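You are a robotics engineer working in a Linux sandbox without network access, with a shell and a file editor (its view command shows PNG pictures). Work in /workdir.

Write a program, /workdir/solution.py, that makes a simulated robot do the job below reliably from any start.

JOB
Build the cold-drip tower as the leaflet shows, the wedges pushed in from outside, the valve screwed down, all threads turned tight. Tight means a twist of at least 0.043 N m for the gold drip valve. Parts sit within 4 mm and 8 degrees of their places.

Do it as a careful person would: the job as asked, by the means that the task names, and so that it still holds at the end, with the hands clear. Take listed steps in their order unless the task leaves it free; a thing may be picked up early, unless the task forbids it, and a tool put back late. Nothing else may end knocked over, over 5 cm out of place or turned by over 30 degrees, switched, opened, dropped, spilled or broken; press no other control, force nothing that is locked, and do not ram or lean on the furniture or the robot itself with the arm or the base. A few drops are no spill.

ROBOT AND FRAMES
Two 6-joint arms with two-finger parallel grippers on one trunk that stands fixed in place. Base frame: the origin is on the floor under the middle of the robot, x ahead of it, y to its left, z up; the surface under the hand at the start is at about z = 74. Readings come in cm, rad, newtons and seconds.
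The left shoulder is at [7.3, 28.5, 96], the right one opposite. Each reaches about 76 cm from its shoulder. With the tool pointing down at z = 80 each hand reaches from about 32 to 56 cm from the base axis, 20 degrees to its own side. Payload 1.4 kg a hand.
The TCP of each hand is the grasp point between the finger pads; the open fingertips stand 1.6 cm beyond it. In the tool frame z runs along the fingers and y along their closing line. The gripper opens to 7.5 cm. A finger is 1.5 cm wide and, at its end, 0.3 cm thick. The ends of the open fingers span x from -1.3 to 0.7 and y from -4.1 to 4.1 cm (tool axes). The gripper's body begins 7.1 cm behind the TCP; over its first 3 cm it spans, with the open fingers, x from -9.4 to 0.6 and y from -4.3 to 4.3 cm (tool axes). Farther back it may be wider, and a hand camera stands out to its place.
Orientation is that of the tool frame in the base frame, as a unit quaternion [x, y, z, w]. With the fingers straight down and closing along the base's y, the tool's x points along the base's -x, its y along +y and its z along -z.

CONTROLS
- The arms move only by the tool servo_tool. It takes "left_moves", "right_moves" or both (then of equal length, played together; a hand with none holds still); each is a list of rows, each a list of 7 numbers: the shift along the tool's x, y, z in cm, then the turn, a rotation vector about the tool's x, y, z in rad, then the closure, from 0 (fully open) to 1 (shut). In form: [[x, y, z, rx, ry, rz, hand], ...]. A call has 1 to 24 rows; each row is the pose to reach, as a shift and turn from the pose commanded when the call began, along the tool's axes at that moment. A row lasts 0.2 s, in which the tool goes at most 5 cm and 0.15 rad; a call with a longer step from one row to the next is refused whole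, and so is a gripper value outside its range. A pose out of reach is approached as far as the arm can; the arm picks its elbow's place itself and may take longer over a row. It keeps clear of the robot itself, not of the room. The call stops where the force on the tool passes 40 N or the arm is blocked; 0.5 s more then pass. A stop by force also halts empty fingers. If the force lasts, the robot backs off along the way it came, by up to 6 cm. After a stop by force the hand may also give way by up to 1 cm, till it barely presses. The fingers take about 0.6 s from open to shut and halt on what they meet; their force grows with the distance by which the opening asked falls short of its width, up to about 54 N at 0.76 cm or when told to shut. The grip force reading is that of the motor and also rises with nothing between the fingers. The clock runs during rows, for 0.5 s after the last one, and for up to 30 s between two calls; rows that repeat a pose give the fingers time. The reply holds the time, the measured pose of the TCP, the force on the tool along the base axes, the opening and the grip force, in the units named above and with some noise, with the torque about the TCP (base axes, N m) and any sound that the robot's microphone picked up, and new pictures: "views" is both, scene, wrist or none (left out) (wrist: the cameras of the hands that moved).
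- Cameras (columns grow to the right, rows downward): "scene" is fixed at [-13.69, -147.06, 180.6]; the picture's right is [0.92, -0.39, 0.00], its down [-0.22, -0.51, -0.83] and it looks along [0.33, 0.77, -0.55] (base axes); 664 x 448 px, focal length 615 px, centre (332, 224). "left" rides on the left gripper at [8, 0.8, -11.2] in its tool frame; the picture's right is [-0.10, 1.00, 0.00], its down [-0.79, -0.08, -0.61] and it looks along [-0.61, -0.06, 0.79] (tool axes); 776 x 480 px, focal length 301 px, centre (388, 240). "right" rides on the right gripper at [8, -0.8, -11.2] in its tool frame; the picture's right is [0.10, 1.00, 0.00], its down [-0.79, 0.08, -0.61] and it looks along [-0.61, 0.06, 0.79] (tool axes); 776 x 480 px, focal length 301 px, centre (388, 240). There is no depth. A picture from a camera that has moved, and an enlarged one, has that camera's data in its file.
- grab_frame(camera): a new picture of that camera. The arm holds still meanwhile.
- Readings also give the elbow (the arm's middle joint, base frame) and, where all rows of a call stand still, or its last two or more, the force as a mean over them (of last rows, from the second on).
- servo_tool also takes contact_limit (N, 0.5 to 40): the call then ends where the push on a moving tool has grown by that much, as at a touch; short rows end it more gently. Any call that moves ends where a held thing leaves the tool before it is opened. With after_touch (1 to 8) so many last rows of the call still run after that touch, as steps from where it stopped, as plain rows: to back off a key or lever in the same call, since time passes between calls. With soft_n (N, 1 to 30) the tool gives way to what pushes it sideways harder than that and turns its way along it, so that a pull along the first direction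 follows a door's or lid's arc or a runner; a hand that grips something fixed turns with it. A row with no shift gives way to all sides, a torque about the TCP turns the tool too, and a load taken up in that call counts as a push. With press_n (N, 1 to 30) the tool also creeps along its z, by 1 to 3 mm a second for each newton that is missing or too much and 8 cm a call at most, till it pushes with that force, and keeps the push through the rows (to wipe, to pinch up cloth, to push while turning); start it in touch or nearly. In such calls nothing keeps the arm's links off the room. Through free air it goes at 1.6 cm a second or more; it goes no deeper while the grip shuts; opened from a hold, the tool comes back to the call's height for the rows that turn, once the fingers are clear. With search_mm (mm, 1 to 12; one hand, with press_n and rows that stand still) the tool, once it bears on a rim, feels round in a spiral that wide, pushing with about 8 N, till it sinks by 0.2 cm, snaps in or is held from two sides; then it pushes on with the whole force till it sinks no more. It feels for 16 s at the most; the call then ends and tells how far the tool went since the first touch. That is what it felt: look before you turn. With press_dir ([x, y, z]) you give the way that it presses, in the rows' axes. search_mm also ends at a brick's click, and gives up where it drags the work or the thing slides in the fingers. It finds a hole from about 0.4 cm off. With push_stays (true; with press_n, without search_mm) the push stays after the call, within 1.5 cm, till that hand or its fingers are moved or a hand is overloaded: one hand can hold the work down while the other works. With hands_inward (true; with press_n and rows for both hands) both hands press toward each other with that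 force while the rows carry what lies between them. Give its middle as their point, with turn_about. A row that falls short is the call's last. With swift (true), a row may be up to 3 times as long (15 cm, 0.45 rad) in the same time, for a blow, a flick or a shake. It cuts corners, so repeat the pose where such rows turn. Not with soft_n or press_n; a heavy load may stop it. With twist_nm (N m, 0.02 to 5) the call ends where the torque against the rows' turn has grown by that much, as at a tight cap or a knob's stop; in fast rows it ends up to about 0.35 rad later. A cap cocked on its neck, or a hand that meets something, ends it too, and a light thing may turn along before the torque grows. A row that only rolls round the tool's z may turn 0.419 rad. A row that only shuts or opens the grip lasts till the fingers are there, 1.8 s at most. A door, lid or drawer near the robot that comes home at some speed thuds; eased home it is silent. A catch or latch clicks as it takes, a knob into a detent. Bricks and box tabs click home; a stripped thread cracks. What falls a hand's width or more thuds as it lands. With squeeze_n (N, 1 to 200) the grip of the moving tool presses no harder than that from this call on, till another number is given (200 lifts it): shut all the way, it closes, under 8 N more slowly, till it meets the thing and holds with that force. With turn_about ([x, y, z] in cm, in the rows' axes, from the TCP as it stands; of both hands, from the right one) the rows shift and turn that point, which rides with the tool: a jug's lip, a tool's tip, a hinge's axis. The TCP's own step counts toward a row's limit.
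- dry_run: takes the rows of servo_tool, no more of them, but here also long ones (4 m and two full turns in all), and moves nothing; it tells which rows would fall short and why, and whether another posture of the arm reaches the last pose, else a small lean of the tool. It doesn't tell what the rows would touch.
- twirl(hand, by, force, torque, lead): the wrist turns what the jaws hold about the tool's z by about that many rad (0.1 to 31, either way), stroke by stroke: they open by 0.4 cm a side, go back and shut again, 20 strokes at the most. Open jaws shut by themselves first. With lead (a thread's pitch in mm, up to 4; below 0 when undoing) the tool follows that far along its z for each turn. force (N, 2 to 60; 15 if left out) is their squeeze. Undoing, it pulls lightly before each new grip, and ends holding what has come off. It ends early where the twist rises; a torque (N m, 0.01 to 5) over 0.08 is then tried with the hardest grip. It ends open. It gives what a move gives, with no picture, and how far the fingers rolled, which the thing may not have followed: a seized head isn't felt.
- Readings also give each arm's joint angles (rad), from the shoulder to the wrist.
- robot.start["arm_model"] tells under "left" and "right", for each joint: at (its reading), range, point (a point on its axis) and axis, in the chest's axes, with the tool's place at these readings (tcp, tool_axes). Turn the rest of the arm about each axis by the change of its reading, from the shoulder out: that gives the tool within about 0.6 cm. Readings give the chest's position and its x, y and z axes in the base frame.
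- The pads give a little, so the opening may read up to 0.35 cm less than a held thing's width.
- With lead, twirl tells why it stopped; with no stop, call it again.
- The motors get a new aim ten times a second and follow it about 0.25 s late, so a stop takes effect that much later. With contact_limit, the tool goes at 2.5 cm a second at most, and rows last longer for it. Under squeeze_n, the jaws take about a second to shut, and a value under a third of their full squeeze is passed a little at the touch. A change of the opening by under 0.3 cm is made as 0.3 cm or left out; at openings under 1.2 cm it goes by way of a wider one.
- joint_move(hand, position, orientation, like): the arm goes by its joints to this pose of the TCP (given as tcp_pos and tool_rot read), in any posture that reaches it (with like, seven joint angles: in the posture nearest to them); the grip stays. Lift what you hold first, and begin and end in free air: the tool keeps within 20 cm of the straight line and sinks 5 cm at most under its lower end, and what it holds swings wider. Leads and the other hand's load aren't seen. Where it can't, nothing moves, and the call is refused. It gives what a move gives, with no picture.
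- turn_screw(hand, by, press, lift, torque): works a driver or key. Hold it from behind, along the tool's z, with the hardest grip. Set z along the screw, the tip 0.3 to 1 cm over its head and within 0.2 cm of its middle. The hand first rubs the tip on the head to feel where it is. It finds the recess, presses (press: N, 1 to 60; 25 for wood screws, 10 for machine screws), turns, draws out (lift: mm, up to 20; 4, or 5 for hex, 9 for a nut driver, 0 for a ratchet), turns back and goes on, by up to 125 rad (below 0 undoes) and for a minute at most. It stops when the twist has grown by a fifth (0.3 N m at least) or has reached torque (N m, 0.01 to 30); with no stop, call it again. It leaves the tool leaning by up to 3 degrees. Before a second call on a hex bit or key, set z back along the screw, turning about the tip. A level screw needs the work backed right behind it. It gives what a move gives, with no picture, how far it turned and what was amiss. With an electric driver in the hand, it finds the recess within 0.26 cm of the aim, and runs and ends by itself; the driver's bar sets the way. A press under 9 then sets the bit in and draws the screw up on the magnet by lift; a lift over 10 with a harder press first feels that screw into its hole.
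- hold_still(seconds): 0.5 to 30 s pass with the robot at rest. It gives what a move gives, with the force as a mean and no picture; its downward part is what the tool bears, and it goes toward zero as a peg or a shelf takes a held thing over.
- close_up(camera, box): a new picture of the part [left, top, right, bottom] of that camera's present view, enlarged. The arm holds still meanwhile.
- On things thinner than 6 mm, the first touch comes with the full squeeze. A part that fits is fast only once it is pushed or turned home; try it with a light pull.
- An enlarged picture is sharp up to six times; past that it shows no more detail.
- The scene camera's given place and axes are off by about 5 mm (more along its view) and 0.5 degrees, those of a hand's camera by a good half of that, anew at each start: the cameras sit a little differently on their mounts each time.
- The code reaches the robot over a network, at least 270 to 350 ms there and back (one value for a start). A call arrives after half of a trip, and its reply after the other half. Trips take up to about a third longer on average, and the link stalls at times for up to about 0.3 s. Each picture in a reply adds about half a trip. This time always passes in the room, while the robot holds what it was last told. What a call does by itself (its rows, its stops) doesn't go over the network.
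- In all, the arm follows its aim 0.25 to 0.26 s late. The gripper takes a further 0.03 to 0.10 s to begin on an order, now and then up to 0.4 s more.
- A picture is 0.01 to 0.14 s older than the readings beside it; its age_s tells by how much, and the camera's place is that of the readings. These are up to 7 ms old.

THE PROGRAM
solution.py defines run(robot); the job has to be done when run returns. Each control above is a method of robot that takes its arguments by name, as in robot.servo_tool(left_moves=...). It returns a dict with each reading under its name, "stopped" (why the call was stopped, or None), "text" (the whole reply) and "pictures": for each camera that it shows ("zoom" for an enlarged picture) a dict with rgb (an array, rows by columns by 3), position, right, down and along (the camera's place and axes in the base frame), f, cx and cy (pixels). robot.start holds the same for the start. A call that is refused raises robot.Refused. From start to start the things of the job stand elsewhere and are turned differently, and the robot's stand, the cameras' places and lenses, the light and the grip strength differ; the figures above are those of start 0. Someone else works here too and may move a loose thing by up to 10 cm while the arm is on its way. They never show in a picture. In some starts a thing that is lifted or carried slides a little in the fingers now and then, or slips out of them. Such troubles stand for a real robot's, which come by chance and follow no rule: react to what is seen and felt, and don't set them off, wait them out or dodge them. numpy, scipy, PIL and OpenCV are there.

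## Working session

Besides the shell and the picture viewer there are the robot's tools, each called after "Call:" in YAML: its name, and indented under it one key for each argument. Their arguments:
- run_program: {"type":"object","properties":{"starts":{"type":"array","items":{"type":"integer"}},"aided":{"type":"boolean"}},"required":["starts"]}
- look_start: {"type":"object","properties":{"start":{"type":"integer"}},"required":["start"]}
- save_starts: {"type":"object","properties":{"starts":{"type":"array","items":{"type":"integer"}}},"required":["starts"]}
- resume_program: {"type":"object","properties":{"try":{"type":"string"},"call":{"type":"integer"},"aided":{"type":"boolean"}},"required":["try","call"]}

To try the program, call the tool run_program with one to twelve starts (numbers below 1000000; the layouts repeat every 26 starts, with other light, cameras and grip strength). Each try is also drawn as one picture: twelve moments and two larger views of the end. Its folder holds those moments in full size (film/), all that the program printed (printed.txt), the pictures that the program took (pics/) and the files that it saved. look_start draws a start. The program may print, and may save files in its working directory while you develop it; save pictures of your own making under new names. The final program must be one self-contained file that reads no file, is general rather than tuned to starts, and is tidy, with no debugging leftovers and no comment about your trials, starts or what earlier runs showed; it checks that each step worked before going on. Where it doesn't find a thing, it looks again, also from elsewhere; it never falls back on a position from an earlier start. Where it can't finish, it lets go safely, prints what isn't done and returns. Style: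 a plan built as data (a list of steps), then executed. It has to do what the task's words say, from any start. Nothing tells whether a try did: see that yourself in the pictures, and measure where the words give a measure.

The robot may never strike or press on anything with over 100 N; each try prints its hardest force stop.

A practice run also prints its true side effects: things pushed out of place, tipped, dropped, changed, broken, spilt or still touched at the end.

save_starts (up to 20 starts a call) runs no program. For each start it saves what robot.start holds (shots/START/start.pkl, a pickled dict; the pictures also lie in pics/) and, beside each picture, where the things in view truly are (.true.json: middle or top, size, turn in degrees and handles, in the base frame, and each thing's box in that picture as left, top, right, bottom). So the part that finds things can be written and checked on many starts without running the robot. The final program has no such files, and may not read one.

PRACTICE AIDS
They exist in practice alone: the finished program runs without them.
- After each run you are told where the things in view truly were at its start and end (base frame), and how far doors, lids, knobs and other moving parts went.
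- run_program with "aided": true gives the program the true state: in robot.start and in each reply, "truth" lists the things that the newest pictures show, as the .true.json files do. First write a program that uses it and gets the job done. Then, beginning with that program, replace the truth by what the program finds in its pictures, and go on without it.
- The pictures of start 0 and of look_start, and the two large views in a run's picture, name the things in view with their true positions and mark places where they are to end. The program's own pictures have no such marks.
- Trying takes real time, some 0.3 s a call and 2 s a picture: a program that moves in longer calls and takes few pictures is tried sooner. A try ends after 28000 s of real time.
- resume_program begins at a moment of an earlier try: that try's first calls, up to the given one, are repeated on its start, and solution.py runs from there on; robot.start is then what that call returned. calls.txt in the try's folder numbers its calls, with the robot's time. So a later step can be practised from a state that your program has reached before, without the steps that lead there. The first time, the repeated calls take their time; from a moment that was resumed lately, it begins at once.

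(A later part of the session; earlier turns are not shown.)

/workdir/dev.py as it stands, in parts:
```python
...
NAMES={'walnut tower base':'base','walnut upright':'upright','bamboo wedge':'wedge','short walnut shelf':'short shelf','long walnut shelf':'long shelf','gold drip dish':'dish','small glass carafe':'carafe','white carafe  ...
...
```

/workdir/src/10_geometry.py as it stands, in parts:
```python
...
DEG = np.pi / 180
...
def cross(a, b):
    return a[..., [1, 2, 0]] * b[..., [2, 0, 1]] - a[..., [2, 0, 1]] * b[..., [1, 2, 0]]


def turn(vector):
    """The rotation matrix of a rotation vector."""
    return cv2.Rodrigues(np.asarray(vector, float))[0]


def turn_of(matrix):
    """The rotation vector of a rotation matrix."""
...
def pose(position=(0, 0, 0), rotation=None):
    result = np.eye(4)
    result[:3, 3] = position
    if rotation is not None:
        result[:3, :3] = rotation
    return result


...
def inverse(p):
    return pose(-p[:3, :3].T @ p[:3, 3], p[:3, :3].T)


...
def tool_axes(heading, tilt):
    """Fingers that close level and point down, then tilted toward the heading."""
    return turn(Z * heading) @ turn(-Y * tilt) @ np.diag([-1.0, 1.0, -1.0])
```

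View /workdir/start0/pics/000_scene.png

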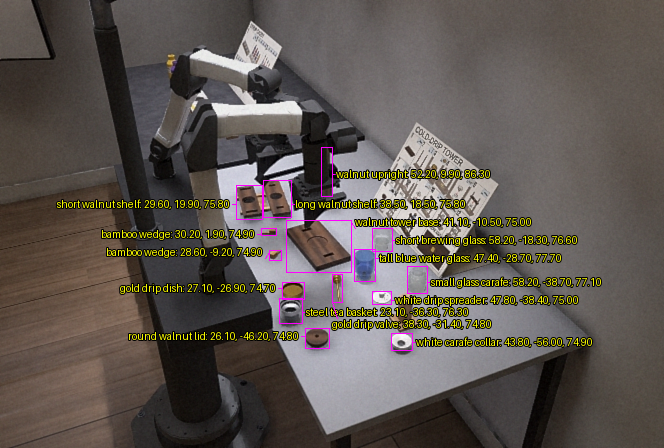

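```bash
cd /workdir && cat exp/kin0.py && cat tmp/c3.py && cat tmp/c1.py && python3 -c "
import json
for t in json.load(open('shots/0/pics/000_scene.true.json')): print(t)
" 2>&1 | cut -c1-330; ls shots/0 shots/0/pics
```

```text
import numpy as np, pickle, time
from scipy.spatial.transform import Rotation as Rot
def skew(v): return np.array([[0,-v[2],v[1]],[v[2],0,-v[0]],[-v[1],v[0],0.]])
def rotv(v):
    a=np.linalg.norm(v)
    if a<1e-12: return np.eye(3)
    K=skew(np.asarray(v)/a); return np.eye(3)+np.sin(a)*K+(1-np.cos(a))*K@K
def logr(R): return Rot.from_matrix(R).as_rotvec()
def pose(R,p):
    T=np.eye(4);T[:3,:3]=R;T[:3,3]=p;return T
def inv(T): return pose(T[:3,:3].T,-T[:3,:3].T@T[:3,3])
IDX=[0,1,3,4,5,6]
class Kin:
    def __init__(s,m):
        s.q0=np.array(m['at'])[IDX]; s.lim=np.array(m['range'])[IDX]
        s.pt=np.array(m['point'])[IDX]+[0,0,96]; a=np.array(m['axis'])[IDX]; s.ax=a/np.linalg.norm(a,axis=1)[:,None]
        s.T0=pose(Rot.from_matrix(np.array(m['tool_axes']).T).as_matrix(),np.array(m['tcp'])+[0,0,96])
    def fk(s,q,jac=False):
        T=np.eye(4);A=[];P=[]
        for i in range(6):
            A.append(T[:3,:3]@s.ax[i]);P.append(T[:3,:3]@s.pt[i]+T[:3,3])
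            R=rotv(s.ax[i]*(q[i]-s.q0[i])); T=T@pose(R,s.pt[i]-R@s.pt[i])
        T=T@s.T0
        if not jac: return T
        A=np.array(A);P=np.array(P)
        return T,np.vstack([np.cross(A,T[:3,3]-P).T,A.T]),A,P
    def ik(s,G,q):
        q=np.array(q,float)
        for it in range(60):
            T,J,_,_=s.fk(q,True)
            e=np.r_[G[:3,3]-T[:3,3],20*logr(G[:3,:3]@T[:3,:3].T)]
            if np.linalg.norm(e)<1e-4: return q
            J[3:]*=20
            d=np.linalg.solve(J.T@J+0.05*np.eye(6),J.T@e); d*=min(1,.4/np.abs(d).max())
            q=np.clip(q+d,s.lim[:,0],s.lim[:,1])
        return None
def toolR(az,tilt,roll=0):
    D=np.array([[-1,0,0],[0,1,0],[0,0,-1.]])
    return rotv([0,0,az])@rotv([0,-tilt,0])@D@rotv([0,0,roll])
def readT(r,h): return pose(Rot.from_quat(r[h+'_tool_rot']).as_matrix(),r[h+'_tcp_pos'])
def readq(r,h): return np.array(r[h+'_joint angles'])[IDX]
class Hand:
    def __init__(s,robot,h,log):
        s.robot=robot;s.h=h;s.k=Kin(robot.start['arm_model'][h]);s.r=robot.start;s.C=readT(s.r,h);s.g=0.;s.log=log;s.qc=readq(s.r,h)
    def rows(s,Ts,g=None,**kw):
        if g is not None: s.g=g
        rows=[]
        for T in Ts:
            D=inv(s.C)@T; rows.append([float(x) for x in np.r_[D[:3,3],logr(D[:3,:3]),s.g]])
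        t=time.time()
        s.r=s.robot.servo_tool(**{s.h+'_moves':rows},**kw); s.C=Ts[-1]
        qc=s.k.ik(s.C,s.qc)
        if qc is not None: s.qc=qc
        s.log.append(dict(h=s.h,C=s.C.copy(),qc=s.qc.copy(),n=len(rows),wall=time.time()-t,r={k:v for k,v in s.r.items()}))
        return s.r
    def line(s,G,step=2.5,rstep=.12,hold=1,g=None,**kw):
        w=logr(G[:3,:3]@s.C[:3,:3].T);d=G[:3,3]-s.C[:3,3]
        n=max(1,int(np.ceil(max(np.linalg.norm(d)/step,np.linalg.norm(w)/rstep))))
        Ts=[pose(rotv(w*i/n)@s.C[:3,:3],s.C[:3,3]+d*i/n) for i in range(1,n+1)]+[G]*hold
        while len(Ts)>24: s.rows(Ts[:20],g); Ts=Ts[20:]
        return s.rows(Ts,g,**kw)
    def jmove(s,q,hold=1,**kw):
        n=1
        while True:
            Ts=[s.k.fk(s.qc+(q-s.qc)*i/n) for i in range(n+1)]
            if all(np.linalg.norm(b[:3,3]-a[:3,3])<4 and np.linalg.norm(logr(a[:3,:3].T@b[:3,:3]))<.14 for a,b in zip(Ts,Ts[1:])): break
            n+=1
        Ts=Ts[1:]+[Ts[-1]]*hold
        while len(Ts)>24: s.rows(Ts[:20]); Ts=Ts[20:]
        return s.rows(Ts,**kw)
exec(open('/workdir/dev.py').read())
import importlib.util
sp=importlib.util.spec_from_file_location('k','/workdir/exp/kin0.py');k0=importlib.util.module_from_spec(sp);sp.loader.exec_module(k0)
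def feats(K,o,h):
    q=np.array(o['r'][h+'_joint angles'])[k0.IDX];T,J,A,P=K.fk(q,True)
    F={}
    for j in range(6):F[f'off{j}']=(J[:,j],.03)
    R=T[:3,:3]
    for j in range(3):
        F[f'mt{j}']=(np.r_[R[:,j],0,0,0],.5);F[f'mr{j}']=(np.r_[0,0,0,R[:,j]],.05)
        e=np.eye(3)[j]
        F[f'bt{j}']=(np.r_[e,0,0,0],2);F[f'br{j}']=(np.r_[cross(e,T[:3,3]-P[0]),e],.05)
    com=[(P[1]+P[2])/2,(P[2]+P[3])/2,(P[3]+P[4])/2,P[5],carry(T,[-3.5,0,-9])];m=[1.5,1.0,.45,.4,.6]
    tau=np.array([sum(m[i]*9.81*(A[j]@cross(com[i]-P[j],-Z))/100 for i in range(5) if i>=j-1) for j in range(6)])
    for j in range(1,6):
        F[f'g{j}']=(J[:,j]*tau[j],.02)
        F[f'sg{j}']=(J[:,j]*np.tanh(tau[j]/.03),.005)
    for j in range(6):
        F[f'pl{j}']=(J[:,j]*np.tanh((o['qc'][j]-q[j])/.004),.005)
        F[f'sc{j}']=(J[:,j]*(q[j]-[0.3,.3,1.7,1,1.57,0][j]),.02)
    for j in range(3):
        F[f'gr{j}']=(np.r_[0,0,0,R[:,j]]*(R[:,j]@cross(R[:,2],-Z)),.02)
    F['l1']=(np.r_[unit(P[2]-P[1]),0,0,0],.2);F['l2']=(np.r_[unit(P[3]-P[2]),0,0,0],.2)
    return F,T
def solve(s,h,use,verbose=False):
    res,am,_=pickle.load(open(f'tmp/cal{s}.pkl','rb'));K=k0.Kin(am[h]);AA=[];B=[];W=[]
    for o in res:
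        if o['h']!=h or o['sup']<.6 or o['n']<500: continue
        F,T=feats(K,o,h);names=[n for n in F if n.rstrip('0123456789') in use or n in use]
        Tt=k0.readT(o['r'],h);d=difference(o['C']@inverse(o['C0'])@Tt,Tt)
        AA.append(np.array([F[n][0] for n in names]).T);B.append(d);sg=np.array([F[n][1] for n in names])
    AA=np.array(AA);B=np.array(B);w=1/np.array([.06]*3+[.002]*3)
    A=(AA*w[None,:,None]).reshape(-1,len(names));b=(B*w).ravel()
    H=A.T@A+np.diag(1/sg**2);x=np.linalg.solve(H,A.T@b);r=B-AA@x
    if verbose: print('   ',' '.join(f'{n}={v*(1 if n[1:2]=="t" or n[0]=="l" else 1000):.{2 if n[1:2]=="t" or n[0]=="l" else 1}f}' for n,v in zip(names,x)))
    return np.sqrt((r[:,:3]**2).mean())*10,np.sqrt((r[:,3:]**2).mean())/DEG
if __name__=='__main__':
  for use in (['mt','mr'],['off','mt','mr'],['off','mt','mr','g'],['off','mt','mr','sg'],['off','mt','mr','pl'],['off','mt','mr','sc'],['off','mt','mr','bt','br'],['off','mt','mr','g','pl'],['off','mt','mr','g','pl','bt','br'],['off','mt','mr','g','pl','sg'],['off','mt','mr','g','pl','sc'],['off','mt','mr','g','pl','gr'],['off','mt','mr','g','pl','l']):
    print(' '.join(use).ljust(26),' '.join('%.2f/%.2f'%solve(s,h,use) for s in (8,12,7,34) for h in('right','left')))
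  for s in (8,12,7,34):
    for h in('right','left'):solve(s,h,['off','mt','mr','g','pl'],True)
exec(open('/workdir/dev.py').read())
def fit_camera(v,items,coarse=True):
    C0=v.camera.copy()
    if coarse:
        PP=[];TT=[]
        for S,T in items:
            P,D=v.edges(S,T,gap=8,most=80)
            if len(P): PP.append(carry(T,P));TT.append(v.normals(T,P,D)[1])
        if not PP: return None
        P=np.vstack(PP);N=np.vstack(TT);bins=np.round(np.arctan2(N[:,1],N[:,0])*8/np.pi).astype(int)%8
        M=edge_maps(v,4,1.0);L=(P-C0[:3,3])@C0[:3,:3];g=np.arange(-7,7.1,1)*DEG
        W=np.array(list(itertools.product(g,g,g)));Rs=Rotation.from_rotvec(W).as_matrix()
        Q=np.einsum('pj,rjk->rpk',L,Rs);U=(v.centre+v.focal*Q[...,:2]/Q[...,2:])/4+.5
        sc=M[bins,np.clip(U[...,1],0,M.shape[1]-1).astype(int),np.clip(U[...,0],0,M.shape[2]-1).astype(int)].mean(1)
        v.camera=C0@pose(rotation=Rs[sc.argmax()])
    for spread in (10,8,6,5,4,3,2.5,2,1.5,1.3,1.3):
        scale=2**int(np.clip(np.log2(spread/2.5),0,3));A=[];O=[];St=[]
        for S,T in items:
            v.solids=[x for x in items if x[1] is not T]
            P,D=v.edges(S,T)
            if len(P)<5: continue
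            px,n,sl=v.normals(T,P,D);o,s=nearest_edges(v.steps(px,n,int(2*spread/scale)+1,scale),spread/scale)
            sl=-np.hstack([sl[:,:3],cross(carry(T,P)-v.camera[:3,3],sl[:,:3])]);A.append(sl);O.append(o*scale);St.append(s)
        if not A:return None
        A=np.vstack(A);O=np.concatenate(O);St=np.concatenate(St);step=np.zeros(6)
        for w in(1.5,.8,.5,.5):
            wt=np.minimum(St/3,1)/(1+((O-A@step)/(w*spread))**2)**2/spread**2;H=A.T@(A*wt[:,None])
            step=np.linalg.solve(H+doubt(.3,.03),A.T@(wt*O))
        v.camera=nudged(v.camera,step)
    return (np.abs(O-A@step)<1).mean(),len(O),H
if __name__=='__main__':
  for s in sys.argv[1:]:
    out,am,T=pickle.load(open(f'runs/009_start{s}/log.pkl','rb'));res=[]
    items=[(SHAPES[a],b) for a,b in map(true_pose,T) if a and a not in('valve',) and not('shelf' in a)]
    for t in T:
        if 'shelf' in t['name'] and t['tilt']==0: a,b=true_pose(t);items.append((SHAPES[a],b))
    for i,o in enumerate(out):
        if o['tag'].startswith('g'):continue
        v=View(o['pic'],cam_of(o['pic']));C0=v.camera.copy()
        cv2.fillPoly(v.mask,[np.array([[310,190],[320,320],[470,320],[475,185],[660,350],[660,480],[130,480],[140,350]])],1)
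        r=fit_camera(v,items)
        if r is None: continue
        res.append(dict(i=i,h=o['h'],tag=o['tag'],r=o['r'],qc=o['qc'],C0=C0,C=v.camera,sup=r[0],n=r[1],H=r[2]))
    pickle.dump((res,am,[b for a,b in items]),open(f'tmp/cal{s}.pkl','wb'))
time_s
things
shots/0:
pics
start.pkl

shots/0/pics:
000_left.json
000_left.png
000_left.true.json
000_right.json
000_right.png
000_right.true.json
000_scene.json
000_scene.png
000_scene.true.json
```

View /workdir/tmp/lay.png

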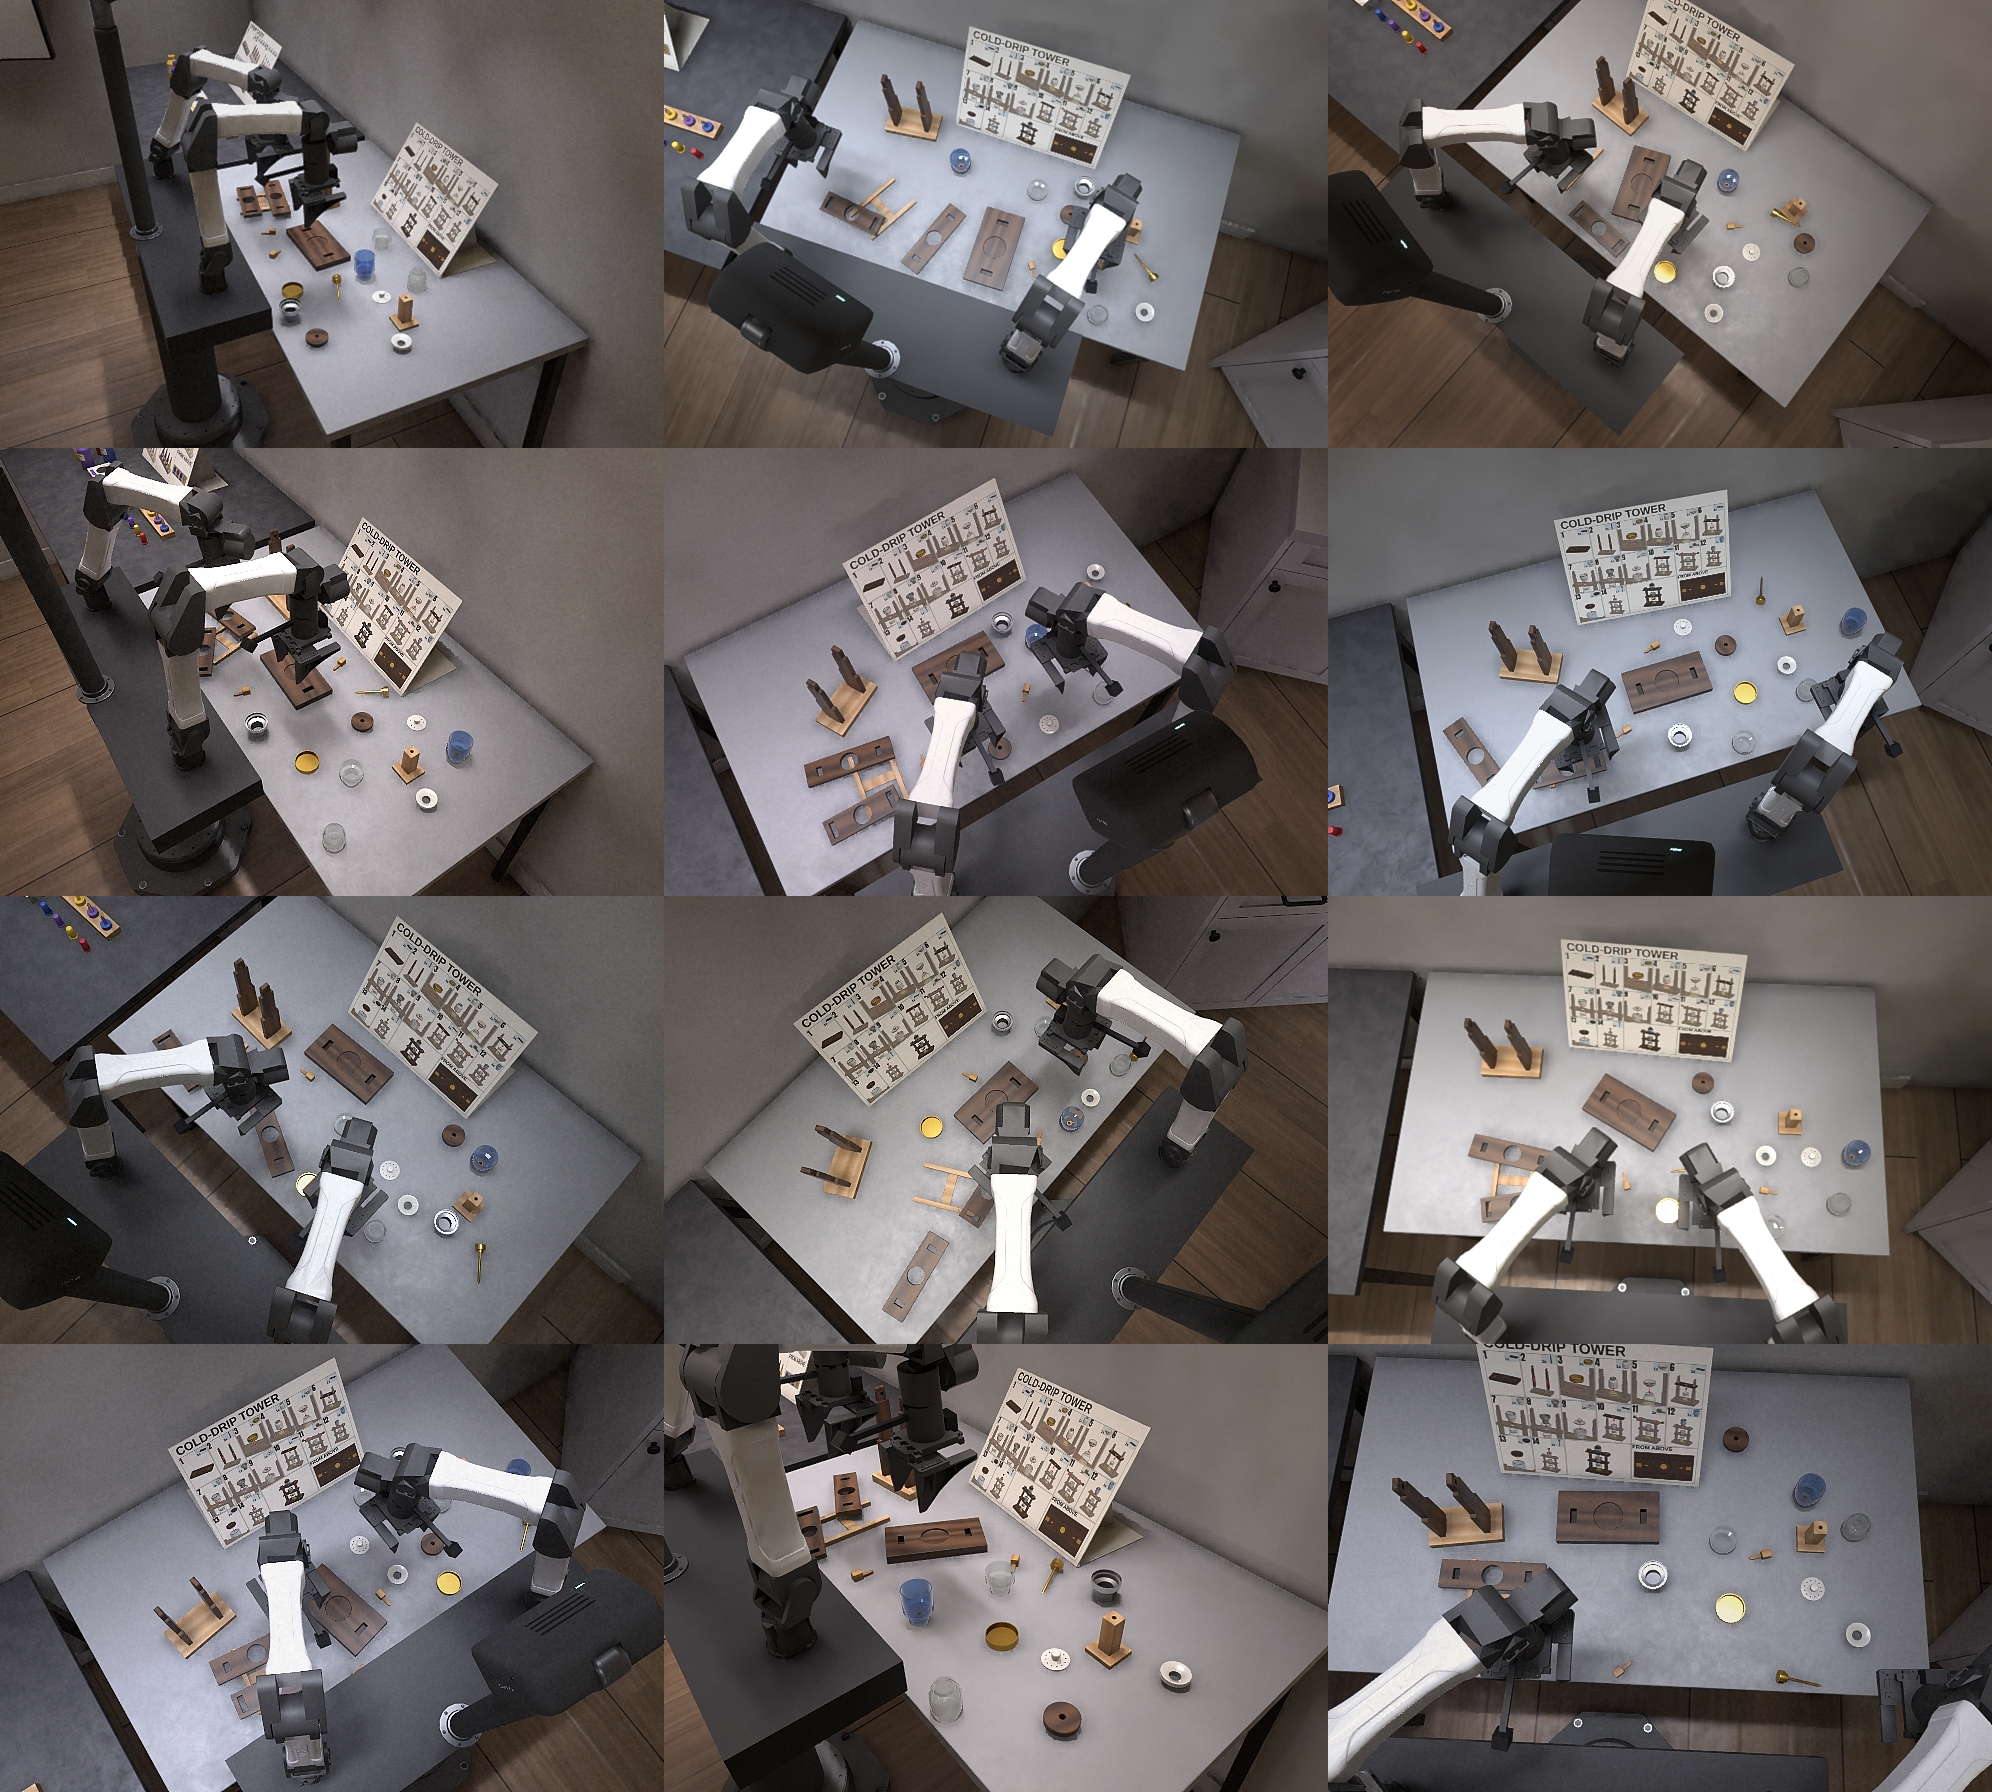

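```bash
cd /workdir && python3 -c "
import json
for t in json.load(open('shots/1/pics/000_scene.true.json'))['things']: print(t)
" 2>&1 | cut -c1-260; cat > tmp/l2.py <<'E'
exec(open('/workdir/dev.py').read())
def layout(s):
    D={}
    for c in ('scene','left','right'):
        for t in json.load(open(f'shots/{s}/pics/000_{c}.true.json'))['things']:
            D[(t['name'],tuple(t['centre']))]=t
    return list(D.values())
if __name__=='__main__':
  for s in range(20):
    L=layout(s)+[t for t in (layout(s+26) if s<10 else []) if False]
    o=[]
    for n in ('base','upright','short shelf','long shelf','wedge','valve'):
        for t in L:
            if NAMES.get(t['name'])==n: o.append('%s(%.0f,%.0f,%.0f%s)'%(n[:2],*t['centre'][:2],t['yaw'],' z%.1f t%.0f'%(t['centre'][2]-74,t['tilt']) if 'shelf' in n else ''))
    print(s,' '.join(o))
E
python3 tmp/l2.py
```

```text
{'name': 'walnut tower base', 'centre': [32.1, -15.6, 75.0], 'size': [21.0, 11.0, 2.0], 'yaw': -179.0, 'tilt': 0, 'foot_top_z': [74.0, 76.0], 'box': [299, 206, 361, 292]}
{'name': 'walnut upright', 'centre': [59.0, 23.0, 86.3], 'size': [1.2, 5.0, 23.8], 'yaw': -83.0, 'tilt': 0, 'foot_top_z': [74.4, 98.2], 'box': [216, 74, 239, 127]}
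{'name': 'bamboo wedge', 'centre': [29.9, -27.2, 74.9], 'size': [4.4, 1.6, 1.8], 'yaw': 36.0, 'tilt': 0, 'foot_top_z': [74.0, 75.8], 'box': [364, 261, 372, 278]}
{'name': 'walnut upright', 'centre': [60.1, 14.0, 86.3], 'size': [1.2, 5.0, 23.8], 'yaw': -83.0, 'tilt': 0, 'foot_top_z': [74.4, 98.2], 'box': [251, 81, 269, 133]}
{'name': 'bamboo wedge', 'centre': [37.7, -42.7, 74.9], 'size': [4.4, 1.6, 1.8], 'yaw': -123.0, 'tilt': 0, 'foot_top_z': [74.0, 75.8], 'box': [434, 259, 439, 269]}
{'name': 'short walnut shelf', 'centre': [28.5, 24.4, 75.6], 'size': [18.0, 5.8, 1.2], 'yaw': -97.0, 'tilt': 8, 'foot_top_z': [74.0, 77.1], 'box': [155, 191, 222, 236]}
{'name': 'long walnut shelf', 'centre': [29.4, 1.0, 74.6], 'size': [21.0, 5.8, 1.2], 'yaw': 161.0, 'tilt': 0, 'foot_top_z': [74.0, 75.2], 'box': [236, 203, 302, 275]}
{'name': 'gold drip dish', 'centre': [37.9, -33.1, 74.7], 'size': [5.8, 5.8, 1.5], 'yaw': -64.0, 'tilt': 0, 'foot_top_z': [74.0, 75.5], 'box': [388, 238, 403, 260]}
{'name': 'small glass carafe', 'centre': [23.7, -46.7, 77.1], 'size': [5.0, 5.0, 6.2], 'yaw': 171.0, 'tilt': 0, 'foot_top_z': [74.0, 80.2], 'box': [423, 304, 445, 326]}
{'name': 'white carafe collar', 'centre': [28.5, -58.1, 74.9], 'size': [4.8, 4.8, 1.9], 'yaw': -112.0, 'tilt': 0, 'foot_top_z': [74.0, 75.9], 'box': [471, 303, 490, 322]}
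{'name': 'short brewing glass', 'centre': [50.7, -21.6, 76.6], 'size': [5.6, 5.6, 5.3], 'yaw': -37.0, 'tilt': 0, 'foot_top_z': [74.0, 79.3], 'box': [363, 179, 384, 201]}
{'name': 'steel tea basket', 'centre': [55.9, -33.4, 76.3], 'size': [5.6, 5.6, 4.7], 'yaw': 91.0, 'tilt': 0, 'foot_top_z': [74.0, 78.7], 'box': [410, 176, 432, 196]}
{'name': 'white drip spreader', 'centre': [56.5, -43.3, 75.0], 'size': [4.9, 4.9, 2.0], 'yaw': 107.0, 'tilt': 0, 'foot_top_z': [74.0, 76.0]}
{'name': 'tall blue water glass', 'centre': [51.3, 1.0, 77.7], 'size': [5.6, 5.6, 7.5], 'yaw': 73.0, 'tilt': 0, 'foot_top_z': [74.0, 81.5], 'box': [286, 148, 307, 174]}
{'name': 'round walnut lid', 'centre': [47.7, -32.1, 74.8], 'size': [5.6, 5.6, 1.7], 'yaw': 99.0, 'tilt': 0, 'foot_top_z': [74.0, 75.7], 'box': [396, 205, 410, 225]}
{'name': 'gold drip valve', 'centre': [40.5, -55.1, 74.8], 'size': [2.6, 2.6, 8.9], 'yaw': -11.0, 'tilt': 82, 'foot_top_z': [72.6, 77.0], 'box': [470, 253, 495, 282]}
0 ba(41,-10,-86) up(51,19,-83) up(52,10,-83) sh(30,20,-99 z1.8 t0) lo(38,18,-99 z1.8 t0) we(30,2,-21) we(29,-9,-147) va(38,-31,-129)
1 ba(32,-16,-179) up(59,23,-83) up(60,14,-83) sh(28,24,-97 z1.6 t8) lo(29,1,161 z0.6 t0) we(30,-27,36) we(38,-43,-123) va(40,-55,-11)
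2 ba(45,-5,23) up(58,18,-91) up(58,10,-91) sh(28,-4,88 z0.6 t0) lo(36,28,-111 z1.3 t4) we(52,-33,133) we(50,-18,27) va(63,-43,-171)
3 ba(42,-14,87) up(55,17,-90) up(55,8,-90) sh(25,7,-120 z1.8 t0) lo(37,16,-82 z1.7 t6) we(27,-11,-16) we(54,-18,14) va(55,-30,-136)
4 ba(54,-1,90) up(57,31,-60) up(61,23,-60) sh(32,36,87 z1.7 t7) lo(45,33,-101 z1.5 t8) we(36,18,166) we(39,-12,-45) va(42,-49,116)
5 ba(48,-22,-90) up(64,14,-114) up(60,6,-114) sh(34,8,-93 z1.8 t0) lo(43,28,22 z0.6 t0) we(58,-21,-76) we(38,-8,-75) va(66,-55,-16)
6 ba(65,12,-88) up(58,41,-93) up(58,32,-93) sh(36,43,80 z1.2 t4) lo(38,12,64 z0.6 t0) we(44,-13,-64) we(56,17,-88) va(50,-44,-145)
7 ba(47,-15,-93) up(62,27,-62) up(66,19,-62) sh(33,4,99 z1.5 t9) lo(33,31,101 z0.6 t0) we(33,-15,115) we(58,-16,-165) va(28,-52,-163)
8 ba(60,6,-119) up(72,41,-90) up(72,32,-90) sh(35,30,101 z1.8 t0) lo(47,34,80 z1.8 t0) we(42,6,-161) we(41,-29,81) va(46,-9,147)
9 ba(32,5,-167) up(46,38,-81) up(47,29,-81) sh(24,28,-98 z1.8 t0) lo(33,27,-98 z1.8 t0) we(28,-5,7) va(22,-43,178)
10 ba(44,-9,152) up(52,22,-83) up(53,13,-83) sh(24,10,-110 z1.6 t10) lo(38,21,-114 z1.4 t4) we(26,-9,177) we(52,-26,39) va(54,-34,-105)
11 ba(61,-2,-88) up(58,31,-82) up(59,22,-82) sh(34,19,-115 z1.6 t9) lo(48,20,-90 z1.8 t0) we(31,-7,131) we(54,-34,-75) va(30,-41,-148)
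12 ba(48,15,-87) up(70,54,-107) up(68,45,-107) sh(26,41,100 z1.5 t12) lo(37,45,-93 z1.8 t0) we(52,36,-134) we(38,15,-33) va(37,-1,58)
13 ba(34,-12,-9) up(59,23,-129) up(54,16,-129) sh(30,18,-104 z1.8 t0) lo(41,12,-105 z1.8 t0) we(26,-1,16) we(49,-11,151) va(53,-18,123)
14 ba(55,6,77) up(57,34,-103) up(55,25,-103) sh(29,30,-94 z1.8 t0) lo(41,30,-85 z1.8 t0) we(29,8,102) we(36,9,-82) va(26,-40,-179)
15 ba(45,4,-175) up(61,45,-69) up(64,36,-69) sh(30,39,-95 z1.5 t10) lo(38,31,-95 z1.8 t0) we(45,-18,179) we(30,9,14) va(41,-39,-108)
16 ba(43,-8,32) up(56,17,-92) up(56,8,-92) sh(31,16,-103 z1.5 t8) lo(44,21,-77 z1.8 t0) we(27,-6,108) we(59,-24,124) va(50,-38,60)
17 ba(39,-11,-172) up(63,32,-96) up(62,23,-96) sh(25,7,-107 z1.3 t4) lo(45,31,131 z0.6 t0) we(36,11,154) we(44,8,-69) va(38,-33,-141)
18 ba(44,-19,-173) up(61,26,-114) up(58,18,-114) sh(25,18,-108 z1.8 t0) lo(44,24,-108 z1.3 t13) we(36,-5,-13) we(43,-8,-112) va(57,-56,21)
19 ba(43,-2,157) up(61,33,-123) up(56,25,-123) sh(22,6,-83 z0.6 t0) lo(42,30,72 z1.7 t6) we(42,-19,-171) we(22,-12,-25) va(28,-33,-126)
```

```bash
cd /workdir && python3 -c "
import pickle,numpy as np
for s in list(range(0,20,2))+[26,27]:
    d=pickle.load(open(f'shots/{s}/start.pkl','rb'))
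    print(s,d['chest position'],np.round(d['chest axes'][0],4),d['right_joint angles'],d['right_tcp_pos'],d['pictures']['scene']['f'],d['pictures']['right']['f'],d['pictures']['left']['f'])
print(d.keys());print(d['right_tool_rot'],d['right_force'],d['right_width']);print({k:(v if k!='rgb' else 0) for k,v in d['pictures']['right'].items()});print(d['arm_model']['left']['range'],d['arm_model']['right']['range'])
"; cat tmp/k1.py | head -40; cat runs/010*/printed.txt | head -30; ls runs
```

```text
0 [0.0, 0.01, 96.0] [ 1.e+00 -4.e-04  0.e+00] [-0.065, 0.002, 0.0, 1.686, 1.454, 1.559, -0.087] [28.6, -31.66, 101.47] 615.4 300.6 300.6
2 [-0.01, 0.0, 96.01] [ 1.e+00 -4.e-04  0.e+00] [0.23, 0.162, 0.0, 1.616, 1.363, 1.56, 0.222] [32.18, -22.66, 98.87] 542.7 300.6 300.6
4 [0.0, 0.01, 95.99] [ 1.e+00 -4.e-04  0.e+00] [0.452, 0.112, 0.0, 1.674, 1.356, 1.557, 0.436] [28.62, -16.7, 98.84] 615.4 300.6 300.6
6 [-0.0, 0.01, 95.99] [ 1.e+00 -4.e-04  0.e+00] [0.48, 0.176, 0.0, 1.468, 1.494, 1.557, 0.463] [29.52, -15.25, 102.18] 615.4 300.6 300.6
8 [-0.01, 0.02, 95.99] [ 1.e+00 -4.e-04  0.e+00] [0.51, 0.209, 0.0, 1.562, 1.395, 1.56, 0.496] [29.56, -14.26, 98.91] 615.4 300.6 300.6
10 [-0.0, -0.0, 96.0] [ 1.e+00 -4.e-04  0.e+00] [0.168, 0.082, 0.0, 1.709, 1.351, 1.562, 0.164] [30.55, -25.0, 98.8] 534.4 300.6 300.6
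12 [0.02, 0.01, 95.98] [ 1.e+00 -4.e-04  0.e+00] [0.838, 0.426, 0.0, 1.271, 1.445, 1.56, 0.82] [26.89, -1.74, 98.97] 528.1 300.6 300.6
14 [0.01, 0.02, 95.99] [ 1.e+00 -4.e-04  0.e+00] [-0.648, 0.087, 0.0, 1.712, 1.354, 1.585, -0.632] [24.74, -47.75, 98.66] 447.7 300.6 300.6
16 [-0.01, 0.01, 96.0] [1. 0. 0.] [0.024, -0.087, 0.0, 1.878, 1.349, 1.559, 0.017] [26.55, -29.23, 98.78] 615.4 300.6 300.6
18 [0.02, -0.02, 96.01] [ 1.e+00 -4.e-04  0.e+00] [-0.131, 0.162, 0.0, 1.515, 1.463, 1.564, -0.154] [32.67, -34.12, 101.39] 479.4 300.6 300.6
26 [0.01, -0.0, 96.0] [ 1.e+00 -4.e-04  0.e+00] [-0.168, 0.08, 0.0, 1.71, 1.351, 1.56, -0.188] [30.55, -34.84, 98.77] 604.4 300.6 300.6
27 [0.0, 0.01, 95.99] [1. 0. 0.] [-0.122, -0.079, 0.0, 1.869, 1.349, 1.574, -0.141] [26.62, -33.2, 98.79] 615.4 300.6 300.6
dict_keys(['stopped', 'text', 'time', 'left_tcp_pos', 'left_tool_rot', 'left_force', 'left_torque', 'left_width', 'left_finger_force', 'left_joint angles', 'left_elbow', 'right_tcp_pos', 'right_tool_rot', 'right_force', 'right_torque', 'right_width', 'right_finger_force', 'right_joint angles', 'right_elbow', 'chest position', 'chest axes', 'pictures', 'arm_model'])
[-0.01, 1.0, -0.002, 0.001] [0.3, 0.5, -0.2] 7.51
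{'position': array([ 18.66, -34.12, 109.91]), 'right': array([-0.1168,  0.9932, -0.004 ]), 'down': array([0.7839, 0.0947, 0.6135]), 'along': array([ 0.6098,  0.0685, -0.7896]), 'f': 300.6, 'cx': 388.0, 'cy': 240.0, 'age_s': 0.042, 'rgb': 0}
[[-2.58309, 3.01942], [-1.53589, 2.05949], [0.0, 0.0], [0.03491, 3.05433], [-1.53589, 1.53589], [0.03491, 3.10669], [-2.05949, 2.05949]] [[-2.58309, 3.01942], [-1.53589, 2.05949], [0.0, 0.0], [0.03491, 3.05433], [-1.53589, 1.53589], [0.03491, 3.10669], [-2.05949, 2.05949]]
exec(open('/workdir/dev.py').read())
from scipy.optimize import least_squares
IDX=[0,1,3,4,5,6]
def fk(q,c,s):
    q=q.copy()
    if s>0: q[0]*=-1;q[4]=np.pi-q[4];q[5]*=-1
    T=pose((6,30*s,96),turn(Z*q[0]))@pose((c[0],0,0),turn(Y*q[1]))@pose((0,0,c[1]),turn(Y*(q[2]-np.pi/2)))@pose((c[2],0,c[3]),turn(Y*(q[3]-np.pi/2)))@pose((0,c[7]*s,-c[4]),turn(-X*(q[4]-np.pi/2)))@pose((c[9],0,0),turn(-Z*q[5]))@pose((-c[5],c[8]*s,-c[6]),np.diag([-1.,1,-1]))
    return T
D=[]
for st in (8,12,7,34):
    out,am,T=pickle.load(open(f'runs/009_start{st}/log.pkl','rb'))
    for o in out:
        h=o['h'];r=o['r'];q=np.array(r[h+'_joint angles'])[IDX]
        D.append((st,h,o['tag'],q,o['qc'],pose(r[h+'_tcp_pos'],Rotation.from_quat(r[h+'_tool_rot']).as_matrix()),r[h+'_force']))
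def res(c): return np.array([difference(fk(d[3],c,1 if d[1]=='left' else -1),d[5])*[1,1,1,30,30,30] for d in D[::3]])
s=least_squares(lambda c:res(c).ravel(),[2,26.4,24.5,6,7.4,4.4,16.6,0,0,0]);print(s.x,res(s.x).std(0),res(s.x).mean(0))
for st in (8,34,12,7):
  for h in('right','left'):
    d=[x for x in D if x[0]==st and x[1]==h and x[2]=='wide'];Q=np.array([x[3] for x in d]);C=np.array([x[4] for x in d]);dq=np.diff(C,axis=0);lag=(C-Q)[1:]*1000
    print(st,h[0],' | '.join('%4.1f±%.1f %5.1f±%.1f'%(lag[dq[:,j]>.06,j].mean(),lag[dq[:,j]>.06,j].std(),lag[dq[:,j]<-.06,j].mean(),lag[dq[:,j]<-.06,j].std()) for j in range(6)))
d=[x for x in D if x[0]==8 and x[1]=='right' and x[2]=='wide'];Q=np.array([x[3] for x in d]);C=np.array([x[4] for x in d]);dq=np.diff(C,axis=0);lag=(C-Q)[1:]*1000
for i in range(14):print(Q[i+1].round(2),dq[i].round(2),lag[i].round(0))
002_start0
004_start11
005_start11
006_start11
007_start11
008_start10
008_start11
008_start17
008_start19
009_start12
009_start34
009_start7
009_start8
010_start19
```

```bash
cd /workdir && cat > src/15_kinematics.py <<'E'


# ---------------------------------------------------------------- kinematics of an arm, from its shoulder

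AXES = (2, 1, 1, 1, 0, 2)
LINKS = np.array([(0, 0, 0), (2.01, 0, 0), (0, 0, 26.4), (24.49, 0, 6.0), (0, 0, -7.38), (0, 0, 0)])
FLANGE = pose((-4.405, 0, -16.645), np.diag([-1.0, 1.0, -1.0]))
LOWEST = np.array([-2.5, -1.536, -1.536, -3.107, -1.536, -2.059])
HIGHEST = np.array([2.5, 2.059, 1.483, -0.035, 1.536, 2.059])


def chain(joints):
    """The frames of the six links and the tool, for each row of joint angles."""
    joints = np.reshape(joints, (-1, 6))
    frames = np.tile(np.eye(4), (len(joints), 7, 1, 1))
    frames[:, :6, :3, 3], frames[:, 6] = LINKS, FLANGE
    cosine, sine = np.cos(joints), np.sin(joints)
    for i, axis in enumerate(AXES):
        a, b = (axis + 1) % 3, (axis + 2) % 3
        frames[:, i, a, a] = frames[:, i, b, b] = cosine[:, i]
        frames[:, i, b, a], frames[:, i, a, b] = sine[:, i], -sine[:, i]
    for i in range(1, 7):
        frames[:, i] = frames[:, i - 1] @ frames[:, i]
    return frames


def joints_for(tools):
    """The joint angles, elbow up, for tool poses; not numbers where a pose is beyond the arm's length."""
    wrist = tools @ inverse(FLANGE)
    bearing = np.arctan2(wrist[..., 1, 3], wrist[..., 0, 3])
    cosine, sine = np.cos(bearing)[..., None], np.sin(bearing)[..., None]
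    onward = cosine * wrist[..., 0, :] + sine * wrist[..., 1, :]
    sideways = cosine * wrist[..., 1, :] - sine * wrist[..., 0, :]
    pitch = np.arctan2(onward[..., 2], wrist[..., 2, 2])
    out = onward[..., 3] - LINKS[4, 2] * np.sin(pitch) - LINKS[1, 0]
    up = wrist[..., 2, 3] - LINKS[4, 2] * np.cos(pitch)
    upper, lower, span = LINKS[2, 2], np.linalg.norm(LINKS[3]), np.hypot(out, up)
    with np.errstate(invalid='ignore'):
        shoulder = np.arctan2(out, up) - np.arccos((upper ** 2 + span ** 2 - lower ** 2) / (2 * upper * span))
        elbow = np.arccos((span ** 2 - upper ** 2 - lower ** 2) / (2 * upper * lower)) - np.arctan2(LINKS[3, 0], LINKS[3, 2])
    return np.stack([bearing, shoulder, elbow, pitch - shoulder - elbow, -np.arcsin(np.clip(sideways[..., 2], -1, 1)),
                     np.arctan2(sideways[..., 0], sideways[..., 1])], -1)


def jacobian(frames, point):
    """The nudge of the tool, about a point, for each joint's turn."""
    axes = frames[range(6), :3, AXES]
    return np.hstack([cross(axes, point - frames[:6, :3, 3]), axes]).T


def read_joints(reply, side):
    sign = 1 if side == 'right' else -1
    raw = np.array(reply[side + '_joint angles'])[[0, 1, 3, 4, 5, 6]]
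    return (raw - np.pi / 2 * np.array([0, 0, 1, 1, 1, 0])) * (sign, 1, 1, 1, -sign, -sign)
E
cat > exp/e6.py <<'E'

import pickle, time
class H:
    def __init__(s,robot,side):
        s.side=side; s.aim=read_joints(robot.start,side); s.S=pose((6,30 if side=='left' else -30,96))
    def rows(s,Q,g):
        F=chain(np.vstack([s.aim,Q]))[:,6]; D=inverse(F[0])@F[1:]; s.aim=np.array(Q[-1])
        return [[*map(float,d[:3,3]),*map(float,turn_of(d[:3,:3])),g] for d in D]
    def ik(s,x,y,z,h,t): return joints_for(inverse(s.S)@pose((x,y,z),tool_axes(h*DEG,t*DEG)))
def run(robot):
    L,R=H(robot,'left'),H(robot,'right'); log=[]
    def send(QL,QR,tag,g=0.0,**kw):
        for i in range(0,len(QL),24):
            r=robot.servo_tool(left_moves=L.rows(QL[i:i+24],g),right_moves=R.rows(QR[i:i+24],g),**kw)
            if r['stopped']: print('STOP',tag,r['stopped'])
        log.append(dict(tag=tag,t=r['time'],aim=[L.aim.copy(),R.aim.copy()],q=[read_joints(r,'left'),read_joints(r,'right')],f=[r['left_force'],r['right_force']],tq=[r['left_torque'],r['right_torque']]))
        return r
    def go(ql,qr,tag,n=None,hold=0,**kw):
        n=n or int(max(np.abs(ql-L.aim).sum(),np.abs(qr-R.aim).sum())/.09)+1
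        u=np.r_[np.arange(1,n+1)/n,[1]*hold][:,None]
        return send(L.aim+u*(ql-L.aim),R.aim+u*(qr-R.aim),tag,**kw)
    rng=np.random.default_rng(1)
    for p,(ql,qr) in enumerate([(L.ik(30,20,97,-20,10),R.ik(42,-20,95,0,30)),(L.ik(28,22,92,-60,0),R.ik(55,-40,92,-10,40))]):
        go(ql,qr,'go')
        for k in range(3): go(ql,qr,'wait',n=1)
        for d in [3]*18+[-3]*30+[1]*6+[6]*8+[1]*10:
            s=np.array([1,1,-1,1,1,1])*d/1000
            go(L.aim+s,R.aim+s,'stair%d'%p,n=1)
        for k in range(24):
            sc=[.03,.06,.15][k%3]
            go(ql+rng.uniform(-1,1,6)*sc*[1,.5,.5,.5,1,1],qr+rng.uniform(-1,1,6)*sc*[1,.5,.5,.5,1,1],'rand%d'%p,n=[3,5,10][k%3])
    pickle.dump(log,open('log.pkl','wb'))
E
cat src/10_geometry.py src/15_kinematics.py exp/e6.py > solution.py
python3 - <<'E'
exec(open('/workdir/dev.py').read())
d=pickle.load(open('shots/4/start.pkl','rb'))
for s,y in(('left',30),('right',-30)):
    j=read_joints(d,s);T=chain(j)[0,6];print(j,T[:3,3]+[6,y,96],d[s+'_tcp_pos'],joints_for(T))
for p in [(30,-10,1,-20,10),(42,10,-1,0,30),(28,-8,-4,-60,0),(55,-10,-4,-10,40)]: print(joints_for(pose((p[0]-6,p[1],p[2]),tool_axes(p[3]*DEG,p[4]*DEG))))
E
```

```text
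[-0.717  0.183  0.019 -0.206 -0.002  0.707] [25.769  8.93  98.887] [25.78, 8.92, 98.85] [-0.717  0.183  0.019 -0.206 -0.002  0.707]
[ 0.452  0.112  0.103 -0.215  0.014 -0.436] [ 28.624 -16.692  98.87 ] [28.62, -16.7, 98.84] [ 0.452  0.112  0.103 -0.215  0.014 -0.436]
[-0.392 -0.039  0.318 -0.452  0.008  0.043]
[ 0.307  0.099  0.308 -0.91  -0.152 -0.268]
[-0.454  0.02   0.476 -0.496 -0.    -0.593]
[-0.206  0.454  0.047 -1.199  0.02   0.024]
```

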